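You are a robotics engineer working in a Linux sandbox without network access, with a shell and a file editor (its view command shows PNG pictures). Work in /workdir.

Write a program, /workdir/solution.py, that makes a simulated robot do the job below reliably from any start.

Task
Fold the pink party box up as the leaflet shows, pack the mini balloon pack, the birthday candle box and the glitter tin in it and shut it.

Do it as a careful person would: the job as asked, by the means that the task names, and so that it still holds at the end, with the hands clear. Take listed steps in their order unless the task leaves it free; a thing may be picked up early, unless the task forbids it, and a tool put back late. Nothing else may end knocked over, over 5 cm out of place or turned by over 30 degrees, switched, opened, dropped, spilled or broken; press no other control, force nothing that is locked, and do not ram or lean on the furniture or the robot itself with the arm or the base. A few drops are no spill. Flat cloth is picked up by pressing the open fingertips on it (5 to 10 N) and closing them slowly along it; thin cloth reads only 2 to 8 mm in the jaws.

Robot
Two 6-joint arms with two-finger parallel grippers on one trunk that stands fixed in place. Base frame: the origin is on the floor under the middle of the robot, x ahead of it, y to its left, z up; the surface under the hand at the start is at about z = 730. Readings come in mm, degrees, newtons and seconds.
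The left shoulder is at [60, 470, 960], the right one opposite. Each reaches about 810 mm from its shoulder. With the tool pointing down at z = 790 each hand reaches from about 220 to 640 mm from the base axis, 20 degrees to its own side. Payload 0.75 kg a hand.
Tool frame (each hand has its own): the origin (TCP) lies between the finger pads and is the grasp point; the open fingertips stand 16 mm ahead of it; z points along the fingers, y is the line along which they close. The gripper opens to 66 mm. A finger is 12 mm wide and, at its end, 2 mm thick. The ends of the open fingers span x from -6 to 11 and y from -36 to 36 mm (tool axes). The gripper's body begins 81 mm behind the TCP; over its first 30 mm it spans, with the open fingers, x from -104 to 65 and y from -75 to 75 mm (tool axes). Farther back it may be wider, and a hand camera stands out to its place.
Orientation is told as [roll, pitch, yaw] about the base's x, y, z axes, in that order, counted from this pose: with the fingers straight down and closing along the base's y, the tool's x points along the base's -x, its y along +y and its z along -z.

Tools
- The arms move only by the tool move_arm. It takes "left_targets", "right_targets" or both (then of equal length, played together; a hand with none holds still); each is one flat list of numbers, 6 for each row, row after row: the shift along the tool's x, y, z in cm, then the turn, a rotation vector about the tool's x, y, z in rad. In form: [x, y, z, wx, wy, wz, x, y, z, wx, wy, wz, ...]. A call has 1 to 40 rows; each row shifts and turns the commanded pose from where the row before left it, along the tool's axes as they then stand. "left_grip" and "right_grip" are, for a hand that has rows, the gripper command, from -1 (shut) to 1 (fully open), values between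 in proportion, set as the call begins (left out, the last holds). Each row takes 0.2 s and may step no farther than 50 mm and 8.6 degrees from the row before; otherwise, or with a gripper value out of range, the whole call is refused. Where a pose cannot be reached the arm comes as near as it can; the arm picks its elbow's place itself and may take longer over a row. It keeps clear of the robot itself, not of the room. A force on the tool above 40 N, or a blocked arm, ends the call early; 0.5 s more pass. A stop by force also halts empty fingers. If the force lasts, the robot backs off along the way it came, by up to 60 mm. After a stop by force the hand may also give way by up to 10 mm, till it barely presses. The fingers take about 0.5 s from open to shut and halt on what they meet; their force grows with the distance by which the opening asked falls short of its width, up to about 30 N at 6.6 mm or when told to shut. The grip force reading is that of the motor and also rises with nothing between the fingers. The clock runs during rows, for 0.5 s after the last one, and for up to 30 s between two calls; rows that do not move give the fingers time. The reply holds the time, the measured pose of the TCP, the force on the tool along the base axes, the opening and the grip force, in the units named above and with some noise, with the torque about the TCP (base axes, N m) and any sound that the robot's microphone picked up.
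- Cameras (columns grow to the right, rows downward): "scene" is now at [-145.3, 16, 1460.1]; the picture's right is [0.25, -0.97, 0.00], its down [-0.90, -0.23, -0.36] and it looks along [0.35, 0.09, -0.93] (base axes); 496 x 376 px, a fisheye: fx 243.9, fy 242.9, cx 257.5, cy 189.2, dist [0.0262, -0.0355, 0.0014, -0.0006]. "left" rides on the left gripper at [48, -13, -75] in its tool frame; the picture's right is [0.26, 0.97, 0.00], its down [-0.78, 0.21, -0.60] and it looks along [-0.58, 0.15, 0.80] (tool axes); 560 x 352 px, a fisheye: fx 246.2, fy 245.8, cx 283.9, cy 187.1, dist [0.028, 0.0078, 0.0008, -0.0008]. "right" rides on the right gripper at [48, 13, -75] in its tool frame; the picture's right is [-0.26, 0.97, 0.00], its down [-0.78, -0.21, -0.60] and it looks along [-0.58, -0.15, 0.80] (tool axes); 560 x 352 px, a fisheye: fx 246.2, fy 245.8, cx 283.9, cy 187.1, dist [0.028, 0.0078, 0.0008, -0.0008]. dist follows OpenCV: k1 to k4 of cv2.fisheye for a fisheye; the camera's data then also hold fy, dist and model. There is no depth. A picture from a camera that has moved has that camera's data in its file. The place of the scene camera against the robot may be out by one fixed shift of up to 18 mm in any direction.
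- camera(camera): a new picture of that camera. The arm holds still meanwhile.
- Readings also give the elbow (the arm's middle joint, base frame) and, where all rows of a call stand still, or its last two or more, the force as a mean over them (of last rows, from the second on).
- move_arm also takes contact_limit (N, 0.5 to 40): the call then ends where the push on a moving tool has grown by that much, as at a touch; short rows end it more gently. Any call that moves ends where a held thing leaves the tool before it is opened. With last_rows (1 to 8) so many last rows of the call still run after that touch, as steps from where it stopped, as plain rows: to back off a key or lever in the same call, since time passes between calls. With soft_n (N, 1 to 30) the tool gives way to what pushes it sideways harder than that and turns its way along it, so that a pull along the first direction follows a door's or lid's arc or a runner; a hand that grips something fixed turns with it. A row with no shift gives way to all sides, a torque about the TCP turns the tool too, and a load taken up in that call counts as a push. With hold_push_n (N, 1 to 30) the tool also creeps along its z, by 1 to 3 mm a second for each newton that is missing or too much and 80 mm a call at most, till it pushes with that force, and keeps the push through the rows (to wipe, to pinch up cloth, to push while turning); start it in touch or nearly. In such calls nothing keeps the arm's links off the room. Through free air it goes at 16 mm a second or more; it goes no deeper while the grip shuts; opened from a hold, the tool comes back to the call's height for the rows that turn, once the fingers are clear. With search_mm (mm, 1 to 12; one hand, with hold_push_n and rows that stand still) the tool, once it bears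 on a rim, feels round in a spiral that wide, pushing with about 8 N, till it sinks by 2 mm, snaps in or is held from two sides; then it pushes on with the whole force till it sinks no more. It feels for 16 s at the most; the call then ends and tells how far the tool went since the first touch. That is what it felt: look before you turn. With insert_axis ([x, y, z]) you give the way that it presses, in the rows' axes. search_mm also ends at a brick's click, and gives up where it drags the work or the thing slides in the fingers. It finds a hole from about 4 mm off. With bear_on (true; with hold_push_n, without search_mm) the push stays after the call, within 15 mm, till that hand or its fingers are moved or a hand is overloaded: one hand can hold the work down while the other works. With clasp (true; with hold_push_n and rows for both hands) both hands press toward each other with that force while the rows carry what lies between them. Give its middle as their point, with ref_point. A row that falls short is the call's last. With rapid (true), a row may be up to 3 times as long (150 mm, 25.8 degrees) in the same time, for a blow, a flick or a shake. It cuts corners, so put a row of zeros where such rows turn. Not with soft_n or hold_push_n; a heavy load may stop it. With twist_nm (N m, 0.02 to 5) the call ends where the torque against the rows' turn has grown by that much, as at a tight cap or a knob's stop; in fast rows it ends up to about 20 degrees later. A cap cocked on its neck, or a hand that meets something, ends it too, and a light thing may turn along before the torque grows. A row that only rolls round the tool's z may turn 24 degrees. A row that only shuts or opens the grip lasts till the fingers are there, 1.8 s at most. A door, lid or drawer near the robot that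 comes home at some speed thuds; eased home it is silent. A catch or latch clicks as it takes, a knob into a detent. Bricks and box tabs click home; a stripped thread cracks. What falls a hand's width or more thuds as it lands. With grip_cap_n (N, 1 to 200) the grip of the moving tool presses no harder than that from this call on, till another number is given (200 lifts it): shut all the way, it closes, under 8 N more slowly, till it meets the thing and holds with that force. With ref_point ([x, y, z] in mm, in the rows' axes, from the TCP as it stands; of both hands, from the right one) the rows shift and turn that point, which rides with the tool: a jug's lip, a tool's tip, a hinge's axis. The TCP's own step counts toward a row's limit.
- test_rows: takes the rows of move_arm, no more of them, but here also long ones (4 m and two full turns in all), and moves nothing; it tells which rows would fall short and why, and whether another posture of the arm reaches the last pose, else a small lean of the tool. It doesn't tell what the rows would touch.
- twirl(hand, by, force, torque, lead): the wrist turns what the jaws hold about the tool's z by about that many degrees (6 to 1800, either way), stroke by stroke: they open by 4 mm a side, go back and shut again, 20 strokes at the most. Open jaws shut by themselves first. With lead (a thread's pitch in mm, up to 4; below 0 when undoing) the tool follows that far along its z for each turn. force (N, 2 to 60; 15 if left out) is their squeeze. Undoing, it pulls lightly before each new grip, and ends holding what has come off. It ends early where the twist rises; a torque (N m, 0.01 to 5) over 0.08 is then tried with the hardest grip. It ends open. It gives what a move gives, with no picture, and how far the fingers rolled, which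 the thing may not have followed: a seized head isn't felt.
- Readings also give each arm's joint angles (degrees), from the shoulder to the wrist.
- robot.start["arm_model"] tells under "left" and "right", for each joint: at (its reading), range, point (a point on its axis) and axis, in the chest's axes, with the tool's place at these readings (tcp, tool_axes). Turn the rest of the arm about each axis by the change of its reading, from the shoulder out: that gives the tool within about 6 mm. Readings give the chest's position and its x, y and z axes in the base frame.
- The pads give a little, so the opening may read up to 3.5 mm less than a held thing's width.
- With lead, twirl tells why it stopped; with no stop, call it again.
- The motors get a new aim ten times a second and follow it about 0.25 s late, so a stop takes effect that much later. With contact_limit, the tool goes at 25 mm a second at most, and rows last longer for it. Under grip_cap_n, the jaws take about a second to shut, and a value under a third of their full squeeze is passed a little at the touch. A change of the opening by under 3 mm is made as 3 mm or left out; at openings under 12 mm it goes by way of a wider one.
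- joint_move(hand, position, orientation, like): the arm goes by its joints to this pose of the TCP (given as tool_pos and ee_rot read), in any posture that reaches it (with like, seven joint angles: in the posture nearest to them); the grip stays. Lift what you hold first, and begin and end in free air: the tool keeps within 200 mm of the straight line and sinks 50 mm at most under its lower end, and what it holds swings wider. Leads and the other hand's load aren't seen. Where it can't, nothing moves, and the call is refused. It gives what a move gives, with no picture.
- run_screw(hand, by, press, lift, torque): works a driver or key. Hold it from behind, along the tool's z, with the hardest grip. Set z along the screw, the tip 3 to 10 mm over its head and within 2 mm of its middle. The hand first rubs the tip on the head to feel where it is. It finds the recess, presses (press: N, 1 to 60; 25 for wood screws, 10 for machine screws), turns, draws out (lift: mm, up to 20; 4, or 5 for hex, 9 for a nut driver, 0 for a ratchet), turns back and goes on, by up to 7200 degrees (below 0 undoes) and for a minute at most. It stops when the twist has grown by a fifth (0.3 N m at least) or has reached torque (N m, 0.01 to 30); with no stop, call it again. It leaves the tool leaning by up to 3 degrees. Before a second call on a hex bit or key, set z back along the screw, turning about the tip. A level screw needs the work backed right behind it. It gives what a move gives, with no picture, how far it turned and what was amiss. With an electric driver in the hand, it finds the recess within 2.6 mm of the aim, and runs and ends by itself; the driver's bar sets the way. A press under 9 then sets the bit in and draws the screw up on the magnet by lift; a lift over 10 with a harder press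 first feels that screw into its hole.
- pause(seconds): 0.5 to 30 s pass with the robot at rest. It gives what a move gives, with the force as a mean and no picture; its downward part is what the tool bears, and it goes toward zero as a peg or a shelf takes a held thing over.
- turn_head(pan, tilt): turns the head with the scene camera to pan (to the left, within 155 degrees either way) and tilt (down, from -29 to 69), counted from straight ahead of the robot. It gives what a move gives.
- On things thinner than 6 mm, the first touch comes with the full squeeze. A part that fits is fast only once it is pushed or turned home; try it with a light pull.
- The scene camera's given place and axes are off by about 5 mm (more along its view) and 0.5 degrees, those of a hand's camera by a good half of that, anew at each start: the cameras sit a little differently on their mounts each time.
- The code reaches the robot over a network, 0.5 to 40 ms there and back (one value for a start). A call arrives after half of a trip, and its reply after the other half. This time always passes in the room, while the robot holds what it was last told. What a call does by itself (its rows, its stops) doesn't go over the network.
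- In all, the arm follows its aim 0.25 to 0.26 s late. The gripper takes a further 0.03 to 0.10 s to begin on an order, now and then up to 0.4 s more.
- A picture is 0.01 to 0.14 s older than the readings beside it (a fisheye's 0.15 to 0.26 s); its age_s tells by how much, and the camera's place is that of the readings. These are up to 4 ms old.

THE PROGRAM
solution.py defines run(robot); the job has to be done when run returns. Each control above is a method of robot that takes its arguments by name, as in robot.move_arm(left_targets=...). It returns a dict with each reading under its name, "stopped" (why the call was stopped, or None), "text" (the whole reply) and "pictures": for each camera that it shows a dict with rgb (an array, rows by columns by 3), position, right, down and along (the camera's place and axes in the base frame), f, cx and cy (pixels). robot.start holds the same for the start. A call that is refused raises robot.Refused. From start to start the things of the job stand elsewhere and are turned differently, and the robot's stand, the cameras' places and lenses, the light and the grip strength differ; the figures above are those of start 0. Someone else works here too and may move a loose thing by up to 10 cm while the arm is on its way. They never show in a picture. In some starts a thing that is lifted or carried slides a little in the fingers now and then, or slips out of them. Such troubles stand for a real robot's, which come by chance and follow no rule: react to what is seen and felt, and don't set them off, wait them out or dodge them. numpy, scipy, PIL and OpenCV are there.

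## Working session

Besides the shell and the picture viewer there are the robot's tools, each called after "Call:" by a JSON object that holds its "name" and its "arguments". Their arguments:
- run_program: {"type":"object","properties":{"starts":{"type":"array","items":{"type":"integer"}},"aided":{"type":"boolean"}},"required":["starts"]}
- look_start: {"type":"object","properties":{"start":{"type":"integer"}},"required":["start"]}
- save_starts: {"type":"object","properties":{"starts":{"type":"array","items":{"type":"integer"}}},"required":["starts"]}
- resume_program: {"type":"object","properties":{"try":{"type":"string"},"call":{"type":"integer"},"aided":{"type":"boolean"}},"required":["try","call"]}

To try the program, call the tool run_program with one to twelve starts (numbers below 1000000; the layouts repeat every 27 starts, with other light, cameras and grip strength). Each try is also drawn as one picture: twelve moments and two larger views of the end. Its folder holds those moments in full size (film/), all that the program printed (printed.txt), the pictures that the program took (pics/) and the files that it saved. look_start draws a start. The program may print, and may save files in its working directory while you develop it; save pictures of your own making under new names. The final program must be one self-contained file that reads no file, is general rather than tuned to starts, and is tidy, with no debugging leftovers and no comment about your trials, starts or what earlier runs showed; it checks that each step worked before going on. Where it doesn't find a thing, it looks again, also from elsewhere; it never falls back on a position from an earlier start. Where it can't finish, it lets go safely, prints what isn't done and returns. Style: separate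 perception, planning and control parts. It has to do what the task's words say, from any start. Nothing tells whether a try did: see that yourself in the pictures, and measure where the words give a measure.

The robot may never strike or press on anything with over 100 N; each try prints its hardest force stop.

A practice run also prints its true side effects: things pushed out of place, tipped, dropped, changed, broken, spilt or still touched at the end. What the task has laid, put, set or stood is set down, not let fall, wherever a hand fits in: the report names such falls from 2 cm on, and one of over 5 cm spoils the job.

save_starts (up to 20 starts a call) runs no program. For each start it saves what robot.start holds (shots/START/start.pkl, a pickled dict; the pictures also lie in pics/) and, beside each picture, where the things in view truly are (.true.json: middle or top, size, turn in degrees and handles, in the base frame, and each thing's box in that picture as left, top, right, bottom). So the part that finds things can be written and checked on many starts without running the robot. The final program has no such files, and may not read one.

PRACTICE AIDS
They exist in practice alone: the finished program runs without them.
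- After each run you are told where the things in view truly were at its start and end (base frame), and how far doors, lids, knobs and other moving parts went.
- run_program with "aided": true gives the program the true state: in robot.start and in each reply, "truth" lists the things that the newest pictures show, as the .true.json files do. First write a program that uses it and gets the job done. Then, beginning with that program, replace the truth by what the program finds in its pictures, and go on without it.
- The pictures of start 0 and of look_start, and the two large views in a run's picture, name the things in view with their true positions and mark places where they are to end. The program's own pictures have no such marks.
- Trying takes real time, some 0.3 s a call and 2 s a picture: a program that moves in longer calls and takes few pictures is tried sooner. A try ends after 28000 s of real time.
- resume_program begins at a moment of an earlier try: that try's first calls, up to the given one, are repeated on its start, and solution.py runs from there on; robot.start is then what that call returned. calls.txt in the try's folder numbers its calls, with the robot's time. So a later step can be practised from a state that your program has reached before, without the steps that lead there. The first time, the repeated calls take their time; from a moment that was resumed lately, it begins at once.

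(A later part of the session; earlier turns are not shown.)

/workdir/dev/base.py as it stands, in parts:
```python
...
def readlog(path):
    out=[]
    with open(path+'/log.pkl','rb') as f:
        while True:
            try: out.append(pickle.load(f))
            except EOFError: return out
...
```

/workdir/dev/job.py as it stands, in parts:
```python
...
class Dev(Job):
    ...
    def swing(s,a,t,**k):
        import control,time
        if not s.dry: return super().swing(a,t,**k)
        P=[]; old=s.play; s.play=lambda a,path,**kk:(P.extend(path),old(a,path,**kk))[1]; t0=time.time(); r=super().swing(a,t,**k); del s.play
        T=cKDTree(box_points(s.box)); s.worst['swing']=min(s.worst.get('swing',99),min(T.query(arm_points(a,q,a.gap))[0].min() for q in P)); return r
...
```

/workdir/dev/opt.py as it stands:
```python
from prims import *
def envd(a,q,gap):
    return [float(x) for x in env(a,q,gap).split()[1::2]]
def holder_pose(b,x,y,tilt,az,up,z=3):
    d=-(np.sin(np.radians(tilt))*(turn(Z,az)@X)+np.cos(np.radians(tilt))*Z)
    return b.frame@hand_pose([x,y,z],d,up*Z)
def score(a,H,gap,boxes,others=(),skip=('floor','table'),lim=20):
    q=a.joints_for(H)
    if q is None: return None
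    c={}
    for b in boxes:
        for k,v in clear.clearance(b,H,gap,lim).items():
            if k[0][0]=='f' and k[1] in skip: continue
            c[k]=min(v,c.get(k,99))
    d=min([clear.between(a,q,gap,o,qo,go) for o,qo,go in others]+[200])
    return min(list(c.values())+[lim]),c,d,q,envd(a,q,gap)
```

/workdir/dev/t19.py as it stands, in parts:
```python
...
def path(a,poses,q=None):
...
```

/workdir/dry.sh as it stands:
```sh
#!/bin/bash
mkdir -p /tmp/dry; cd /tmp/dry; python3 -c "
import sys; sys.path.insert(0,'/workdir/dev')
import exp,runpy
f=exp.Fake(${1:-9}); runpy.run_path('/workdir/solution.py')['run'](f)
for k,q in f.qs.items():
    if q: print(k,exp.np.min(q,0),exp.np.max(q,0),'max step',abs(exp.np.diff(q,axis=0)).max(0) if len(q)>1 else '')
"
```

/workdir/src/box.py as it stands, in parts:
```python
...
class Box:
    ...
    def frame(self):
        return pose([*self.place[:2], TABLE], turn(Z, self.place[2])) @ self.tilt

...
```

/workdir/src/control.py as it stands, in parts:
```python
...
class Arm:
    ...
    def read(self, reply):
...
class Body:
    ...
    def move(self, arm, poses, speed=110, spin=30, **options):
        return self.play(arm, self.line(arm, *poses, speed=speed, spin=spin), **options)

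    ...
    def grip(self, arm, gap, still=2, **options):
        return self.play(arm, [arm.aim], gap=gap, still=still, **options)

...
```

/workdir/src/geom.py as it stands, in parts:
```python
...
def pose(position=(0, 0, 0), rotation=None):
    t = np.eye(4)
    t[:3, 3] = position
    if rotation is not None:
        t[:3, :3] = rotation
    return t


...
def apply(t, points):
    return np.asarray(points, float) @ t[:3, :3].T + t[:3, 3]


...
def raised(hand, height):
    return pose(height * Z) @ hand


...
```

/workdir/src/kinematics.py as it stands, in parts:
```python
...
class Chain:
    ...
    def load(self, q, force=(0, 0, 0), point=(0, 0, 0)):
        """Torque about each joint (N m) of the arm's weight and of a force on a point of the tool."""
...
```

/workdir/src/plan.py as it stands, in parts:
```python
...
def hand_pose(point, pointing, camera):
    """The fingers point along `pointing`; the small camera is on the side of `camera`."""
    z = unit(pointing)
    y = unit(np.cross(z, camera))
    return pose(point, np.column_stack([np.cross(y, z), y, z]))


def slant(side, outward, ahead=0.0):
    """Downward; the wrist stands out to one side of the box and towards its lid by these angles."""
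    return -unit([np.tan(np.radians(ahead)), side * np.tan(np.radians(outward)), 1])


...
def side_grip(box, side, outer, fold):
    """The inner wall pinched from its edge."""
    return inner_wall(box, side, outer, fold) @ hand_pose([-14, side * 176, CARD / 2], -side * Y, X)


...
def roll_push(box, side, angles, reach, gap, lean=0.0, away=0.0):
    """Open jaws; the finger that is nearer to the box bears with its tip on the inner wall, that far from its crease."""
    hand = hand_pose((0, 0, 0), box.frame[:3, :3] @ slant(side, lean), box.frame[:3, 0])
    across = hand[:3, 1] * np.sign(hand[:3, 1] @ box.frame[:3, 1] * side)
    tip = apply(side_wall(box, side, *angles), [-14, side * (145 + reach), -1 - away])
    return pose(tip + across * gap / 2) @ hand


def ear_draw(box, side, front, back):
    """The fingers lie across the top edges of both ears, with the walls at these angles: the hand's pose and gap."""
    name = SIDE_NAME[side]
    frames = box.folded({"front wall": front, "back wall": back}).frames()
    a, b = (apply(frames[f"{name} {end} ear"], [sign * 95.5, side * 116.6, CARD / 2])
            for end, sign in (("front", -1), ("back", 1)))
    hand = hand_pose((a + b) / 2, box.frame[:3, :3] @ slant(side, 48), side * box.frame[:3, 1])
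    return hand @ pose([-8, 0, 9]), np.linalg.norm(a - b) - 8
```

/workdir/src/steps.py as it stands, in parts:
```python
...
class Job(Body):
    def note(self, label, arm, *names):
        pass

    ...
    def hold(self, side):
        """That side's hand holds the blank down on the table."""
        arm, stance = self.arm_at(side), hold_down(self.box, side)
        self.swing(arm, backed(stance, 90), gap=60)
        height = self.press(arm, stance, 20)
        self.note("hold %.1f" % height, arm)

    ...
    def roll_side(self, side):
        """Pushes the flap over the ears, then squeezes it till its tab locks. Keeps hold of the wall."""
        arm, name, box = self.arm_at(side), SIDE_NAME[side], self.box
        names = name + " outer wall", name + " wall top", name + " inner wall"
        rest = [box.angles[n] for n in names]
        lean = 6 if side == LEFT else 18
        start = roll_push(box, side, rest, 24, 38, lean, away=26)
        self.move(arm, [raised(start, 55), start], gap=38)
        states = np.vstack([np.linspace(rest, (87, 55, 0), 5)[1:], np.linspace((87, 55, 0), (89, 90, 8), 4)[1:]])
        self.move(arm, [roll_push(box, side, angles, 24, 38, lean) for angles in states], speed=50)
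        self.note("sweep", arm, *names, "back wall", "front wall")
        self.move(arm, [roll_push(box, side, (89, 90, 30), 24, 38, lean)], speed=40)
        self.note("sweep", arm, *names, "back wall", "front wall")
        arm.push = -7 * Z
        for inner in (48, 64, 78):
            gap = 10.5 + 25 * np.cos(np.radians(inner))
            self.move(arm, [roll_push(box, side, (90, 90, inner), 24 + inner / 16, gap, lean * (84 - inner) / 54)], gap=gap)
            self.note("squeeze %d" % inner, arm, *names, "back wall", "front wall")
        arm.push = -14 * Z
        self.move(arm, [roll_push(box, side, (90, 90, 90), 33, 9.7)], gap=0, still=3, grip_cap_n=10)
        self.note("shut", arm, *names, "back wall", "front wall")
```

```bash
cd /workdir; cat > /tmp/t.py <<'E'
import sys; sys.path.insert(0,'/workdir/dev')
from job import *
lg=readlog('runs/057_start9')
def show(o,names):
    t=o['truth']; t=t['things'] if isinstance(t,dict) else t
    for x in t:
        if any(x['name'].endswith(n) for n in names): print({k:v for k,v in x.items() if k not in('box','pixels')})
show(lg[0][4],['left inner wall','left wall top','left outer wall','party box','right front ear'])
O=[o for n,tag,name,k,o in lg if name=='camera' and k['camera']=='scene']
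print(); show(O[-2],['left inner wall','left wall top','left outer wall','party box','left back ear'])
E
python3 /tmp/t.py; ls runs/057_start9/pics | tail -12 | tr '\n' ' '; ls runs/057_start9/film
```

```text
{'name': 'pink party box', 'centre': [358.0, 220.0, 731.0], 'size': [166.0, 103.0, 3.0], 'yaw': -92.0, 'tilt': 0, 'foot_top_z': [730.0, 733.0]}
{'name': 'pink party box left outer wall', 'centre': [362.0, 331.0, 731.0], 'moves': 'turns', 'axis': [1.0, -0.03, 0.0], 'pivot': [361.0, 303.0, 731.0], 'now': -0.0, 'shut_open': [90.0, 0.0]}
{'name': 'pink party box right front ear', 'centre': [278.0, 120.0, 731.0], 'handles': [[281.0, 103.0, 731.0]], 'moves': 'turns', 'axis': [-1.0, 0.03, 0.0], 'pivot': [276.0, 143.0, 731.0], 'now': -0.0, 'shut_open': [90.0, 0.0]}
{'name': 'pink party box left wall top', 'centre': [362.0, 362.0, 731.0], 'moves': 'turns', 'axis': [1.0, -0.03, 0.0], 'pivot': [362.0, 358.0, 731.0], 'now': -0.0, 'shut_open': [90.0, 0.0]}

{'name': 'pink party box', 'centre': [350.0, 155.0, 731.0], 'size': [166.0, 103.0, 3.0], 'yaw': -89.0, 'tilt': 0, 'foot_top_z': [730.0, 733.0]}
{'name': 'pink party box left wall top', 'centre': [348.0, 234.0, 786.0], 'moves': 'turns', 'axis': [1.0, 0.02, 0.0], 'pivot': [348.0, 238.0, 786.0], 'now': 98.0, 'shut_open': [90.0, 0.0]}
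{'name': 'pink party box left inner wall', 'centre': [348.0, 221.0, 761.0], 'handles': [[348.0, 214.0, 743.0]], 'moves': 'turns', 'axis': [1.0, 0.02, 0.0], 'pivot': [348.0, 231.0, 785.0], 'now': 60.4, 'shut_open': [90.0, 0.0]}
{'name': 'pink party box left outer wall', 'centre': [348.0, 238.0, 759.0], 'moves': 'turns', 'axis': [1.0, 0.02, 0.0], 'pivot': [348.0, 238.0, 731.0], 'now': 90.1, 'shut_open': [90.0, 0.0]}
{'name': 'pink party box left back ear', 'centre': [378.0, 235.0, 758.0], 'handles': [[361.0, 235.0, 755.0]], 'moves': 'turns', 'axis': [0.04, 0.0, 1.0], 'pivot': [401.0, 236.0, 760.0], 'now': 89.6, 'shut_open': [90.0, 0.0]}
189_right.json 189_right.png 191_scene.json 191_scene.png 192_left.json 192_left.png 193_right.json 193_right.png 195_scene.json 195_scene.png 197_scene.json 197_scene.png 00_0s.png
01_30s.png
02_66s.png
03_96s.png
04_138s.png
05_175s.png
06_219s.png
07_252s.png
08_266s.png
09_282s.png
10_287s.png
11_291s.png
```

```bash
cd /workdir; python3 - <<'E'
import cv2,numpy as np
a=cv2.imread('runs/057_start9/pics/192_left.png')[::-1,::-1]; b=cv2.imread('runs/057_start9/pics/193_right.png')[::-1,::-1]; c=cv2.imread('runs/057_start9/film/10_287s.png'); print(c.shape)
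f=cv2.imread('runs/057_start9/film.png'); print(f.shape)
top=np.hstack([a,b]); low=f[-int(f.shape[0]*.45):]; low=cv2.resize(low,(1120,int(low.shape[0]*1120/low.shape[1])),interpolation=cv2.INTER_AREA)
cv2.imwrite('v/a.png',np.vstack([top,low]))
E
```

```text
(400, 640, 3)
(1000, 1280, 3)
```

View /workdir/v/a.png

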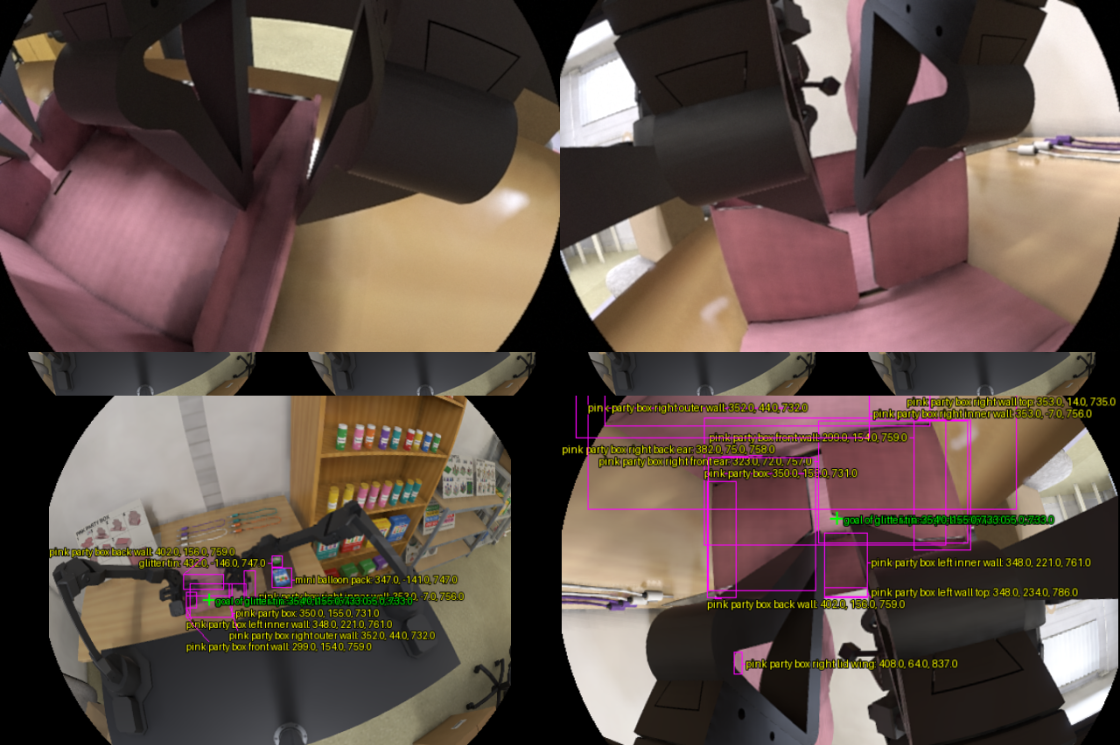

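```bash
cd /workdir; tail -36 runs/057_start9/calls.txt | tr '\n' ';'
python3 - <<'E'
p='src/steps.py'; s=open(p).read()
a=s.index('        states = np.vstack([np.linspace(rest')
s=s[:a]+'''        states = np.vstack([np.linspace(rest, (87, 55, 0), 5)[1:], np.linspace((87, 55, 0), (89, 80, 52), 6)[1:]])
        self.move(arm, [roll_push(box, side, angles, 24, 38, lean) for angles in states], speed=50)
        self.note("sweep", arm, *names, "back wall", "front wall")
        for fold in (142, 158, 170):
            gap = 10 + 25 * np.sin(np.radians(fold))
            self.move(arm, [roll_push(box, side, (90, 66, fold - 66), 25, gap, lean * (176 - fold) / 44)], gap=gap)
            self.note("squeeze %d" % fold, arm, *names)
        shut = roll_push(box, side, (90, 64, 116), 25, 9.5)
        self.move(arm, [shut], gap=0, still=5, grip_cap_n=8)
        self.note("shut", arm, *names)
        arm.push = -16 * Z
        self.move(arm, [raised(shut, -5)], speed=10)
        self.note("wipe", arm, *names)
        self.move(arm, [raised(shut, -12)], speed=10)
        self.note("wipe", arm, *names, "back wall", "front wall")
'''
open(p,'w').write(s)
E
cat > solution.py <<'E'
import sys; sys.path.insert(0,'/workdir/dev')
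from job import *
def run(robot):
    g=Dev(robot,(350,155,0),'057_start9',front_wall=88,back_wall=86,left_outer_wall=44,left_wall_top=40,left_front_ear=90,left_back_ear=90,right_front_ear=81,right_back_ear=85,right_wall_top=45); L,R=g.left,g.right
    if g.dry: g.hold(RIGHT); g.swing(L,side_grip(g.box,LEFT,52,38)@pose([0,0,-45]))
    g.roll_side(LEFT)
    L.push=0*Z; L.aim=L.joints.copy(); g.grip(L,40); g.note('open',L,'left wall top','left inner wall')
E
./dry.sh 9
```

```text
137 273.5 s move_arm;138 274.2 s move_arm;139 275.4 s move_arm;140 276.1 s move_arm;141 277.0 s move_arm;142 277.0 s camera;143 277.0 s camera;144 278.8 s move_arm;145 282.1 s move_arm;146 282.1 s camera;147 282.1 s camera;148 282.1 s camera;149 283.1 s move_arm;150 283.1 s camera;151 283.1 s camera;152 283.1 s camera;153 284.4 s move_arm;154 284.4 s camera;155 284.4 s camera;156 284.4 s camera;157 285.6 s move_arm;158 285.7 s camera;159 285.7 s camera;160 285.7 s camera;161 286.9 s move_arm;162 287.0 s camera;163 287.0 s camera;164 287.0 s camera;165 288.3 s move_arm;166 288.4 s camera;167 288.4 s camera;168 288.4 s camera;169 289.5 s move_arm;170 289.5 s camera;171 290.7 s move_arm;172 290.7 s camera;hold 0.0 r board 15 lim 18
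sweep l lim 9
squeeze 142 l lim 27
squeeze 158 l 
squeeze 170 l 
shut l 
wipe l 
wipe l 
open l 
left [  23.6   -0.3   87.1    0.1   32.8 -166.9] [ 41.8  26.6 133.   10.2  80.6  37.9] max step [4.5 3.9 3.4 3.  5.8 7.2]
right [ 51.3  13.8  71.5   0.   40.3 -50.8] [56.2 52.6 81.1 18.8 94.3 51. ] max step [0.5 2.9 2.2 1.3 3.2 6.7]
```

Call:
{"name": "resume_program", "arguments": {"try": "057_start9", "call": 143, "aided": true}}

```text
start 9: the program ran to its end; ended at 291 s after 22 calls; force stops 0; side effects: partybox left inner is still touched; partybox right front ear is still touched; partybox right back ear is still touched; picture: runs/058_start9/film.png
truly, at the start (base frame, mm): pink party box middle [358.0, 220.0, 731.0], turned -92.0 degrees; mini balloon pack middle [347.0, -141.0, 747.0], turned 90.0 degrees; pink party box inside top [362.0, 220.0, 733.0], turned -92.0 degrees; birthday candle box middle [517.0, -151.0, 747.0], turned 83.0 degrees; glitter tin middle [432.0, -146.0, 747.0], turned 86.0 degrees; pink party box back wall middle [437.0, 218.0, 731.0], turned to -0.0 degrees (shut 90.0, open 0.0); pink party box right back ear middle [433.0, 116.0, 731.0], turned to 0.0 degrees (shut 90.0, open 0.0); pink party box front wall middle [280.0, 222.0, 731.0], turned to 0.0 degrees (shut 90.0, open 0.0); pink party box right outer wall middle [355.0, 109.0, 731.0], turned to -0.0 degrees (shut 90.0, open 0.0); pink party box left back ear middle [439.0, 320.0, 731.0], turned to 0.0 degrees (shut 90.0, open 0.0); pink party box left outer wall middle [362.0, 331.0, 731.0], turned to -0.0 degrees (shut 90.0, open 0.0); pink party box lid middle [515.0, 215.0, 731.0], turned to -0.0 degrees (shut 90.0, open 0.0); pink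 party box right wall top middle [354.0, 78.0, 731.0], turned to -0.0 degrees (shut 90.0, open 0.0); pink party box right front ear middle [278.0, 120.0, 731.0], turned to -0.0 degrees (shut 90.0, open 0.0); pink party box left wall top middle [362.0, 362.0, 731.0], turned to -0.0 degrees (shut 90.0, open 0.0); pink party box right lid wing middle [513.0, 124.0, 731.0], turned to 0.0 degrees (shut 90.0, open 0.0)
truly, at the end (base frame, mm): pink party box middle [350.0, 158.0, 731.0], turned -89.0 degrees; mini balloon pack middle [347.0, -141.0, 747.0], turned 90.0 degrees; pink party box inside top [354.0, 158.0, 733.0], turned -89.0 degrees; glitter tin middle [432.0, -146.0, 747.0], turned 86.0 degrees; pink party box left inner wall middle [350.0, 222.0, 763.0], turned to 53.4 degrees (shut 90.0, open 0.0); pink party box left outer wall middle [349.0, 242.0, 759.0], turned to 88.7 degrees (shut 90.0, open 0.0); pink party box left wall top middle [349.0, 239.0, 786.0], turned to 97.7 degrees (shut 90.0, open 0.0); pink party box right front ear middle [322.0, 73.0, 757.0], turned to 78.6 degrees (shut 90.0, open 0.0); pink party box right back ear middle [382.0, 75.0, 759.0], turned to 83.0 degrees (shut 90.0, open 0.0); pink party box left back ear middle [380.0, 238.0, 759.0], turned to 89.3 degrees (shut 90.0, open 0.0); pink party box right outer wall middle [352.0, 47.0, 732.0], turned to 0.1 degrees (shut 90.0, open 0.0); pink party box right lid wing middle [408.0, 67.0, 837.0], turned to 0.1 degrees (shut 90.0, open 0.0); pink party box right wall top middle [352.0, 17.0, 734.0], turned to 44.5 degrees (shut 90.0, open 0.0); pink party box front wall middle [299.0, 157.0, 759.0], turned to 91.0 degrees (shut 90.0, open 0.0); pink party box right inner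 wall middle [352.0, -4.0, 756.0], turned to 1.0 degrees (shut 90.0, open 0.0); pink party box back wall middle [403.0, 158.0, 759.0], turned to 87.5 degrees (shut 90.0, open 0.0)
truly, parts that move: pink party box back wall turns from 90 (shut) to 0 (open) degrees: -0 at the start, -0.2 to 135.5 on the way, 87.5 at the end; pink party box right back ear turns from 90 (shut) to 0 (open) degrees: 0 at the start, -1.1 to 144.5 on the way, 83 at the end; pink party box front wall turns from 90 (shut) to 0 (open) degrees: 0 at the start, 0 to 138.9 on the way, 91 at the end; pink party box right outer wall turns from 90 (shut) to 0 (open) degrees: -0 at the start, -5.9 to 3.3 on the way, 0.1 at the end; pink party box left back ear turns from 90 (shut) to 0 (open) degrees: 0 at the start, -1.3 to 141.1 on the way, 89.3 at the end; pink party box left outer wall turns from 90 (shut) to 0 (open) degrees: -0 at the start, -0.2 to 90.4 on the way, 88.7 at the end; pink party box lid turns from 90 (shut) to 0 (open) degrees: -0 at the start, -0 to 0.5 on the way, 0.2 at the end; pink party box right wall top turns from 90 (shut) to 0 (open) degrees: -0 at the start, -1.7 to 90.4 on the way, 44.5 at the end
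282s sweep [-15 75 45] e [-1 -2 3] g37.8 F [1 -2 6] low=89 lwt=90 liw=28 bw=88? fw=91 [350 155 1] t0
283s squeeze 142 [-15 74 44] e [-1 2 4] g25.8 F [-6 9 8] low=88 lwt=92 liw=37 [350 156 1] t0
STOP stopped in row 1 (left hand): the held thing left the tool; the commanded pose is now the measured one
285s squeeze 158 [-14 75 41] e [0 0 0] g20.4 F [2 -3 -0] low=90 lwt=99 liw=46 [350 156 1] t0
285s squeeze 170 [-15 77 40] e [0 -1 5] g15.6 F [-6 7 15] low=90 lwt=99 liw=58 [350 156 1] t0
287s shut [-15 77 40] e [0 -2 5] g15.6 F [-6 6 13] low=90 lwt=99 liw=58 [350 156 1] t0
289s wipe [-14 76 35] e [1 -4 5] g17.7 F [-5 4 25] low=90 lwt=99 liw=58 [350 156 1] t0
290s wipe [-13 74 27] e [2 -5 5] g20.7 F [-4 3 25] low=90 lwt=100 liw=58 bw=88? fw=91 [350 156 1] t0
291s open [-17 75 20] e [-4 2 -8] g39.9 F [1 -0 -5] lwt=98 liw=53 [350 158 1] t0
```

```bash
cd /workdir; python3 - <<'E'
p='src/steps.py'; s=open(p).read()
a=s.index('        lean = 6 if side == LEFT else 18')
s=s[:a]+'''        lean = 0
        start = roll_push(box, side, rest, 42, 58, lean, away=20)
        self.move(arm, [raised(start, 40), start], gap=58)
        states = np.vstack([np.linspace(rest, (87, 55, 0), 5)[1:], np.linspace((87, 55, 0), (89, 94, 20), 6)[1:]])
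        self.move(arm, [roll_push(box, side, angles, 42, 58, lean) for angles in states], speed=60)
        self.note("sweep", arm, *names, "back wall", "front wall")
        for fold in (128, 141, 152):
            gap = 10 + 44 * np.sin(np.radians(fold))
            self.move(arm, [roll_push(box, side, (90, 96, fold - 96), 44, gap, -4)], gap=gap)
            self.note("squeeze %d" % fold, arm, *names)
        shut = roll_push(box, side, (90, 64, 116), 43, 9.5)
        self.move(arm, [shut], gap=0, still=5, grip_cap_n=12)
        self.note("shut", arm, *names)
        self.grip(arm, 0, grip_cap_n=6)
        arm.push = -14 * Z
        self.move(arm, [raised(shut, -4)], speed=10)
        self.note("wipe", arm, *names)
        self.move(arm, [raised(shut, -8)], speed=10)
        self.note("wipe", arm, *names, "back wall", "front wall")
'''
open(p,'w').write(s)
E
./dry.sh 9
```

```text
hold 0.0 r board 15 lim 18
sweep l lim 19
squeeze 128 l 
squeeze 141 l 
squeeze 152 l 
shut l 
wipe l 
wipe l 
open l 
left [  26.5   -0.3   87.1   -4.    32.4 -156.5] [ 45.1  28.7 130.6   0.9  80.6  37.9] max step [3.4 3.9 4.1 4.7 5.8 7.2]
right [ 51.3  13.8  71.5   0.   40.3 -50.8] [56.2 52.6 81.1 18.8 94.3 51. ] max step [0.5 2.9 2.2 1.3 3.2 6.7]
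```

Call:
{"name": "resume_program", "arguments": {"try": "057_start9", "call": 143, "aided": true}}

```text
start 9: the program ran to its end; ended at 292 s after 21 calls; force stops 0; side effects: partybox left inner is still touched; partybox right front ear is still touched; partybox right back ear is still touched; picture: runs/059_start9/film.png
truly, at the start (base frame, mm): pink party box middle [358.0, 220.0, 731.0], turned -92.0 degrees; mini balloon pack middle [347.0, -141.0, 747.0], turned 90.0 degrees; pink party box inside top [362.0, 220.0, 733.0], turned -92.0 degrees; birthday candle box middle [517.0, -151.0, 747.0], turned 83.0 degrees; glitter tin middle [432.0, -146.0, 747.0], turned 86.0 degrees; pink party box back wall middle [437.0, 218.0, 731.0], turned to -0.0 degrees (shut 90.0, open 0.0); pink party box right back ear middle [433.0, 116.0, 731.0], turned to 0.0 degrees (shut 90.0, open 0.0); pink party box front wall middle [280.0, 222.0, 731.0], turned to 0.0 degrees (shut 90.0, open 0.0); pink party box right outer wall middle [355.0, 109.0, 731.0], turned to -0.0 degrees (shut 90.0, open 0.0); pink party box left back ear middle [439.0, 320.0, 731.0], turned to 0.0 degrees (shut 90.0, open 0.0); pink party box left outer wall middle [362.0, 331.0, 731.0], turned to -0.0 degrees (shut 90.0, open 0.0); pink party box lid middle [515.0, 215.0, 731.0], turned to -0.0 degrees (shut 90.0, open 0.0); pink party box right wall top middle [354.0, 78.0, 731.0], turned to -0.0 degrees (shut 90.0, open 0.0); pink party box right front ear middle [278.0, 120.0, 731.0], turned to -0.0 degrees (shut 90.0, open 0.0); pink party box left wall top middle [362.0, 362.0, 731.0], turned to -0.0 degrees (shut 90.0, open 0.0); pink party box right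 lid wing middle [513.0, 124.0, 731.0], turned to 0.0 degrees (shut 90.0, open 0.0)
truly, at the end (base frame, mm): pink party box middle [349.0, 157.0, 731.0], turned -88.0 degrees; mini balloon pack middle [347.0, -141.0, 747.0], turned 90.0 degrees; pink party box inside top [353.0, 157.0, 733.0], turned -88.0 degrees; glitter tin middle [432.0, -146.0, 747.0], turned 86.0 degrees; pink party box left outer wall middle [347.0, 240.0, 759.0], turned to 88.9 degrees (shut 90.0, open 0.0); pink party box left inner wall middle [348.0, 224.0, 761.0], turned to 61.0 degrees (shut 90.0, open 0.0); pink party box right front ear middle [323.0, 72.0, 757.0], turned to 80.4 degrees (shut 90.0, open 0.0); pink party box right back ear middle [382.0, 76.0, 758.0], turned to 85.6 degrees (shut 90.0, open 0.0); pink party box left wall top middle [347.0, 237.0, 786.0], turned to 97.6 degrees (shut 90.0, open 0.0); pink party box left back ear middle [377.0, 238.0, 758.0], turned to 89.3 degrees (shut 90.0, open 0.0); pink party box right outer wall middle [352.0, 46.0, 732.0], turned to 1.0 degrees (shut 90.0, open 0.0); pink party box right lid wing middle [408.0, 66.0, 837.0], turned to 0.1 degrees (shut 90.0, open 0.0); pink party box right wall top middle [353.0, 16.0, 735.0], turned to 44.5 degrees (shut 90.0, open 0.0); pink party box front wall middle [299.0, 155.0, 759.0], turned to 91.4 degrees (shut 90.0, open 0.0); pink party box right inner wall middle [354.0, -5.0, 757.0], turned to 1.0 degrees (shut 90.0, open 0.0); pink party box back wall middle [402.0, 158.0, 759.0], turned to 87.9 degrees (shut 90.0, open 0.0)
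truly, parts that move: pink party box back wall turns from 90 (shut) to 0 (open) degrees: -0 at the start, -0 to 88.3 on the way, 87.9 at the end; pink party box right back ear turns from 90 (shut) to 0 (open) degrees: 0 at the start, 0 to 87.5 on the way, 85.6 at the end; pink party box front wall turns from 90 (shut) to 0 (open) degrees: 0 at the start, 0 to 92.2 on the way, 91.4 at the end; pink party box right outer wall turns from 90 (shut) to 0 (open) degrees: -0 at the start, -0 to 1 on the way, 1 at the end; pink party box left back ear turns from 90 (shut) to 0 (open) degrees: 0 at the start, 0 to 90 on the way, 89.3 at the end; pink party box left outer wall turns from 90 (shut) to 0 (open) degrees: -0 at the start, -0 to 90.4 on the way, 88.9 at the end; pink party box lid turns from 90 (shut) to 0 (open) degrees: -0 at the start, -0.7 to -0 on the way, -0.7 at the end; pink party box right wall top turns from 90 (shut) to 0 (open) degrees: -0 at the start, -0 to 44.5 on the way, 44.5 at the end
282s sweep [-16 65 45] e [-1 -2 3] g57.9 F [1 -2 5] low=85 lwt=92 liw=20 bw=88? fw=92 [350 155 1] t0
283s squeeze 128 [-15 65 36] e [-1 2 3] g45.0 F [-5 7 5] low=88 lwt=96 liw=30 [350 155 1] t0
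284s squeeze 141 [-14 67 27] e [0 1 3] g36.0 F [-0 1 5] low=90 lwt=99 liw=40 [350 155 1] t0
285s squeeze 152 [-13 70 22] e [1 1 3] g30.9 F [1 -1 6] low=90 lwt=99 liw=50 [350 155 1] t0
287s shut [-16 74 19] e [-2 -5 2] g22.8 F [5 -9 -0] low=89 lwt=97 liw=63 [350 156 1] t0
290s wipe [-15 74 15] e [-2 -5 2] g24.0 F [-2 -0 19] low=89 lwt=97 liw=64 [349 157 2] t0
291s wipe [-15 73 12] e [-2 -6 3] g25.2 F [-4 -1 20] low=89 lwt=97 liw=64 bw=88 fw=91 [349 157 2] t0
292s open [-20 77 4] e [-4 4 -7] g40.2 F [4 -5 -4] lwt=98 liw=61 [349 157 2] t0
```

```bash
cd /workdir; python3 - <<'E'
p='src/plan.py'; s=open(p).read()
s=s.replace('''def ear_draw''','''def wall_squeeze(box, side, height, gap, lean):
    """The jaws astride a side wall, the outer fingertip against it at that height."""
    hand = hand_pose((0, 0, 0), box.frame[:3, :3] @ slant(side, lean), box.frame[:3, 0])
    across = hand[:3, 1] * np.sign(hand[:3, 1] @ box.frame[:3, 1] * side)
    return pose(apply(box.frame, [-14, side * 84.8, height]) - across * gap / 2) @ hand


def ear_draw''')
open(p,'w').write(s)
p='src/steps.py'; s=open(p).read()
a=s.index('        shut = roll_push(box, side, (90, 64, 116)')
s=s[:a]+'''        self.move(arm, [wall_squeeze(box, side, 18, 26, -5)], gap=0, still=3, grip_cap_n=20)
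        self.note("jam", arm, *names)
        for gap, lean in ((21, 2), (17, 8), (13, 12), (10, 6)):
            self.move(arm, [wall_squeeze(box, side, 18, gap, lean)], spin=15)
            self.note("roll %d" % lean, arm, *names)
        self.grip(arm, 0, grip_cap_n=6)
        arm.push = -10 * Z
        self.move(arm, [wall_squeeze(box, side, 15, 9.5, -3)], speed=10, spin=15)
        self.note("wipe", arm, *names)
'''
open(p,'w').write(s)
E
./dry.sh 9
```

```text
hold 0.0 r board 15 lim 18
sweep l lim 19
squeeze 128 l 
squeeze 141 l 
squeeze 152 l 
jam l 
roll 2 l 
roll 8 l q5 30 lim 25
roll 12 l q5 26 lim 14
roll 6 l q5 26 lim 13
wipe l q5 29 lim 23
open l 
left [  26.5   -0.3   87.1   -5.1   24.8 -167.2] [ 45.1  28.3 130.6  23.   80.6  37.9] max step [3.4 3.9 4.  5.6 5.8 7.2]
right [ 51.3  13.8  71.5   0.   40.3 -50.8] [56.2 52.6 81.1 18.8 94.3 51. ] max step [0.5 2.9 2.2 1.3 3.2 6.7]
```

Call:
{"name": "resume_program", "arguments": {"try": "057_start9", "call": 143, "aided": true}}

```text
start 9: the program ran to its end; ended at 296 s after 27 calls; force stops 0; side effects: partybox right front ear is still touched; partybox right back ear is still touched; picture: runs/060_start9/film.png
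truly, at the start (base frame, mm): pink party box middle [358.0, 220.0, 731.0], turned -92.0 degrees; mini balloon pack middle [347.0, -141.0, 747.0], turned 90.0 degrees; pink party box inside top [362.0, 220.0, 733.0], turned -92.0 degrees; birthday candle box middle [517.0, -151.0, 747.0], turned 83.0 degrees; glitter tin middle [432.0, -146.0, 747.0], turned 86.0 degrees; pink party box back wall middle [437.0, 218.0, 731.0], turned to -0.0 degrees (shut 90.0, open 0.0); pink party box right back ear middle [433.0, 116.0, 731.0], turned to 0.0 degrees (shut 90.0, open 0.0); pink party box front wall middle [280.0, 222.0, 731.0], turned to 0.0 degrees (shut 90.0, open 0.0); pink party box right outer wall middle [355.0, 109.0, 731.0], turned to -0.0 degrees (shut 90.0, open 0.0); pink party box left back ear middle [439.0, 320.0, 731.0], turned to 0.0 degrees (shut 90.0, open 0.0); pink party box left outer wall middle [362.0, 331.0, 731.0], turned to -0.0 degrees (shut 90.0, open 0.0); pink party box lid middle [515.0, 215.0, 731.0], turned to -0.0 degrees (shut 90.0, open 0.0); pink party box right wall top middle [354.0, 78.0, 731.0], turned to -0.0 degrees (shut 90.0, open 0.0); pink party box right front ear middle [278.0, 120.0, 731.0], turned to -0.0 degrees (shut 90.0, open 0.0); pink party box left wall top middle [362.0, 362.0, 731.0], turned to -0.0 degrees (shut 90.0, open 0.0); pink party box right lid wing middle [513.0, 124.0, 731.0], turned to 0.0 degrees (shut 90.0, open 0.0)
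truly, at the end (base frame, mm): pink party box middle [350.0, 155.0, 731.0], turned -89.0 degrees; mini balloon pack middle [347.0, -141.0, 747.0], turned 90.0 degrees; pink party box inside top [354.0, 155.0, 733.0], turned -89.0 degrees; glitter tin middle [432.0, -146.0, 747.0], turned 86.0 degrees; pink party box left outer wall middle [348.0, 238.0, 759.0], turned to 89.6 degrees (shut 90.0, open 0.0); pink party box left inner wall middle [348.0, 231.0, 761.0], turned to 98.9 degrees (shut 90.0, open 0.0); pink party box left wall top middle [348.0, 235.0, 787.0], turned to 80.2 degrees (shut 90.0, open 0.0); pink party box right front ear middle [323.0, 72.0, 757.0], turned to 83.1 degrees (shut 90.0, open 0.0); pink party box right back ear middle [382.0, 75.0, 758.0], turned to 88.0 degrees (shut 90.0, open 0.0); pink party box left back ear middle [378.0, 236.0, 758.0], turned to 89.4 degrees (shut 90.0, open 0.0); pink party box right outer wall middle [352.0, 44.0, 732.0], turned to 0.7 degrees (shut 90.0, open 0.0); pink party box right lid wing middle [408.0, 64.0, 837.0], turned to 0.1 degrees (shut 90.0, open 0.0); pink party box right wall top middle [353.0, 14.0, 735.0], turned to 44.5 degrees (shut 90.0, open 0.0); pink party box front wall middle [299.0, 154.0, 759.0], turned to 91.4 degrees (shut 90.0, open 0.0); pink party box right inner wall middle [353.0, -7.0, 756.0], turned to 1.0 degrees (shut 90.0, open 0.0); pink party box back wall middle [402.0, 156.0, 759.0], turned to 87.9 degrees (shut 90.0, open 0.0)
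truly, parts that move: pink party box back wall turns from 90 (shut) to 0 (open) degrees: -0 at the start, -0 to 88.3 on the way, 87.9 at the end; pink party box right back ear turns from 90 (shut) to 0 (open) degrees: 0 at the start, 0 to 88 on the way, 88 at the end; pink party box front wall turns from 90 (shut) to 0 (open) degrees: 0 at the start, 0 to 92.2 on the way, 91.4 at the end; pink party box right outer wall turns from 90 (shut) to 0 (open) degrees: -0 at the start, -0 to 0.7 on the way, 0.7 at the end; pink party box left back ear turns from 90 (shut) to 0 (open) degrees: 0 at the start, 0 to 90.2 on the way, 89.4 at the end; pink party box left outer wall turns from 90 (shut) to 0 (open) degrees: -0 at the start, -0 to 90.4 on the way, 89.6 at the end; pink party box lid turns from 90 (shut) to 0 (open) degrees: -0 at the start, -0.7 to -0 on the way, -0.7 at the end; pink party box right wall top turns from 90 (shut) to 0 (open) degrees: -0 at the start, -0 to 44.5 on the way, 44.5 at the end
282s sweep [-16 65 45] e [-1 -2 3] g57.9 F [1 -2 5] low=85 lwt=92 liw=20 bw=88? fw=92 [350 155 1] t0
283s squeeze 128 [-15 65 36] e [-1 2 3] g45.0 F [-5 7 5] low=88 lwt=96 liw=30 [350 155 1] t0
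284s squeeze 141 [-14 67 26] e [0 1 2] g38.7 F [-0 -1 4] low=90 lwt=99 liw=40 [350 155 1] t0
285s squeeze 152 [-14 71 23] e [0 1 4] g29.4 F [0 -2 7] low=90 lwt=99 liw=52 [350 155 1] t0
286s jam [-13 73 22] e [1 1 5] g23.7 F [-3 4 11] low=90 lwt=98 liw=60 [350 155 1] t0
288s roll 2 [-14 77 22] e [0 2 4] g16.8 F [3 -2 2] low=89 lwt=82 liw=86 [350 155 1] t0
290s roll 8 [-13 80 22] e [1 3 3] g10.2 F [2 2 2] low=90 lwt=70 liw=110 [350 155 1] t0
291s roll 12 [-13 78 23] e [1 -0 3] g12.6 F [6 -5 3] low=90 lwt=67 liw=109 [350 155 1] t0
293s roll 6 [-14 80 21] e [0 -0 3] g9.3 F [-1 4 10] low=90 lwt=71 liw=109 [350 155 1] t0
HEARD ]] head pan, tilt: [-18.0, 54.3] heard: click
295s wipe [-14 80 14] e [-0 0 -1] g9.6 F [-4 5 9] low=90 lwt=80 liw=100 [350 155 1] t0
296s open [-16 82 12] e [-2 1 -2] g39.6 F [-3 5 0] lwt=80 liw=99 [350 155 1] t0
```

```bash
cd /workdir
cat > /tmp/t.py <<'E'
import json,numpy as np
for n in range(27):
    T={t['name']:t for c in('left','right','scene') for t in json.load(open('/workdir/shots/%d/pics/000_%s.true.json'%(n,c)))['things']}
    s='%2d box %s |'%(n,[int(v) for v in T['pink party box']['centre'][:2]+[T['pink party box']['yaw']+90]])
    for k in('mini balloon pack','birthday candle box','glitter tin'):
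        t=T.get(k)
        s+=' %s'%([int(v) for v in t['centre'][:2]+[t.get('yaw',0)]] if t else None)
    print(s)
print([ (k,T[k]) for k in T if 'party box' not in k or 'inside' in k])
E
python3 /tmp/t.py
```

```text
 0 box [308, 209, -8] | [395, -74, -16] [337, -234, -23] [366, -154, -20]
 1 box [309, 226, -8] | [439, -95, -37] [329, -225, -44] [384, -160, -41]
 2 box [350, 254, -4] | [300, -98, 54] [430, -207, 47] [365, -152, 50]
 3 box [349, 233, 9] | [282, -198, 126] [427, -109, 119] [355, -154, 122]
 4 box [366, 293, -17] | [505, -31, -20] [435, -185, -27] [470, -108, -24]
 5 box [470, 286, 3] | [491, -233, 162] [555, -76, 155] [523, -154, 158]
 6 box [409, 228, 16] | [515, -153, -86] [345, -153, -93] [430, -153, -90]
 7 box [351, 246, -16] | [405, -82, -24] [326, -233, -31] [366, -158, -28]
 8 box [341, 203, -25] | [507, -204, -102] [344, -156, -109] [425, -180, -106]
 9 box [358, 220, -2] | [347, -141, 90] [517, -151, 83] [432, -146, 86]
10 box [378, 238, 10] | [513, -169, -72] [348, -210, -79] [431, -189, -76]
11 box [335, 290, -2] | [280, -64, 84] [448, -94, 77] [364, -79, 80]
12 box [328, 201, -11] | [354, -262, -164] [317, -96, -171] [335, -179, -168]
13 box [399, 285, 7] | [311, -128, 111] [474, -79, 104] [392, -103, 107]
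14 box [437, 256, 15] | [417, -91, 102] [585, -68, 95] [501, -80, 98]
15 box [342, 213, 15] | [525, -195, -121] [387, -97, -128] [456, -146, -125]
16 box [321, 210, 0] | [383, -71, 13] [411, -238, 6] [397, -155, 9]
17 box [240, 206, 2] | [327, -94, 46] [441, -220, 39] [384, -157, 42]
18 box [416, 221, 22] | [519, -100, -83] [350, -110, -90] [434, -105, -87]
19 box [303, 259, 9] | [361, -43, -3] [339, -212, -10] [350, -127, -7]
20 box [380, 270, 1] | [297, -88, 92] [467, -94, 85] [382, -91, 88]
21 box [297, 240, 12] | [410, -115, -81] [241, -131, -88] [326, -123, -85]
22 box [265, 278, -36] | [436, -194, -116] [289, -108, -123] [363, -151, -120]
23 box [388, 224, -7] | [413, -243, 177] [432, -75, 170] [423, -159, 173]
24 box [316, 146, -22] | [453, -152, -93] [284, -131, -100] [368, -142, -97]
25 box [442, 234, 31] | [536, -141, -93] [368, -120, -100] [452, -131, -97]
26 box [366, 224, 8] | [538, -92, -75] [371, -126, -82] [455, -109, -79]
[('mini balloon pack', {'name': 'mini balloon pack', 'centre': [538.0, -92.0, 747.0], 'size': [56.0, 72.0, 16.0], 'yaw': -75.0, 'tilt': 0, 'foot_top_z': [739.0, 755.0], 'box': [295, 171, 313, 188]}), ('pink party box inside', {'name': 'pink party box inside', 'top': [370.0, 225.0, 733.0], 'size': [122.0, 76.0], 'yaw': -82.0}), ('birthday candle box', {'name': 'birthday candle box', 'centre': [371.0, -126.0, 747.0], 'size': [40.0, 68.0, 16.0], 'yaw': -82.0, 'tilt': 0, 'foot_top_z': [739.0, 755.0], 'box': [307, 206, 321, 223]}), ('glitter tin', {'name': 'glitter tin', 'centre': [455.0, -109.0, 747.0], 'size': [44.0, 44.0, 17.0], 'yaw': -79.0, 'tilt': 0, 'foot_top_z': [739.0, 756.0], 'box': [303, 189, 315, 201]}), ('goods board', {'name': 'goods board', 'centre': [455.0, -109.0, 734.0], 'size': [130.0, 260.0, 9.0], 'yaw': -79.0, 'tilt': 0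, 'foot_top_z': [730.0, 739.0], 'box': [287, 171, 332, 228]})]
```

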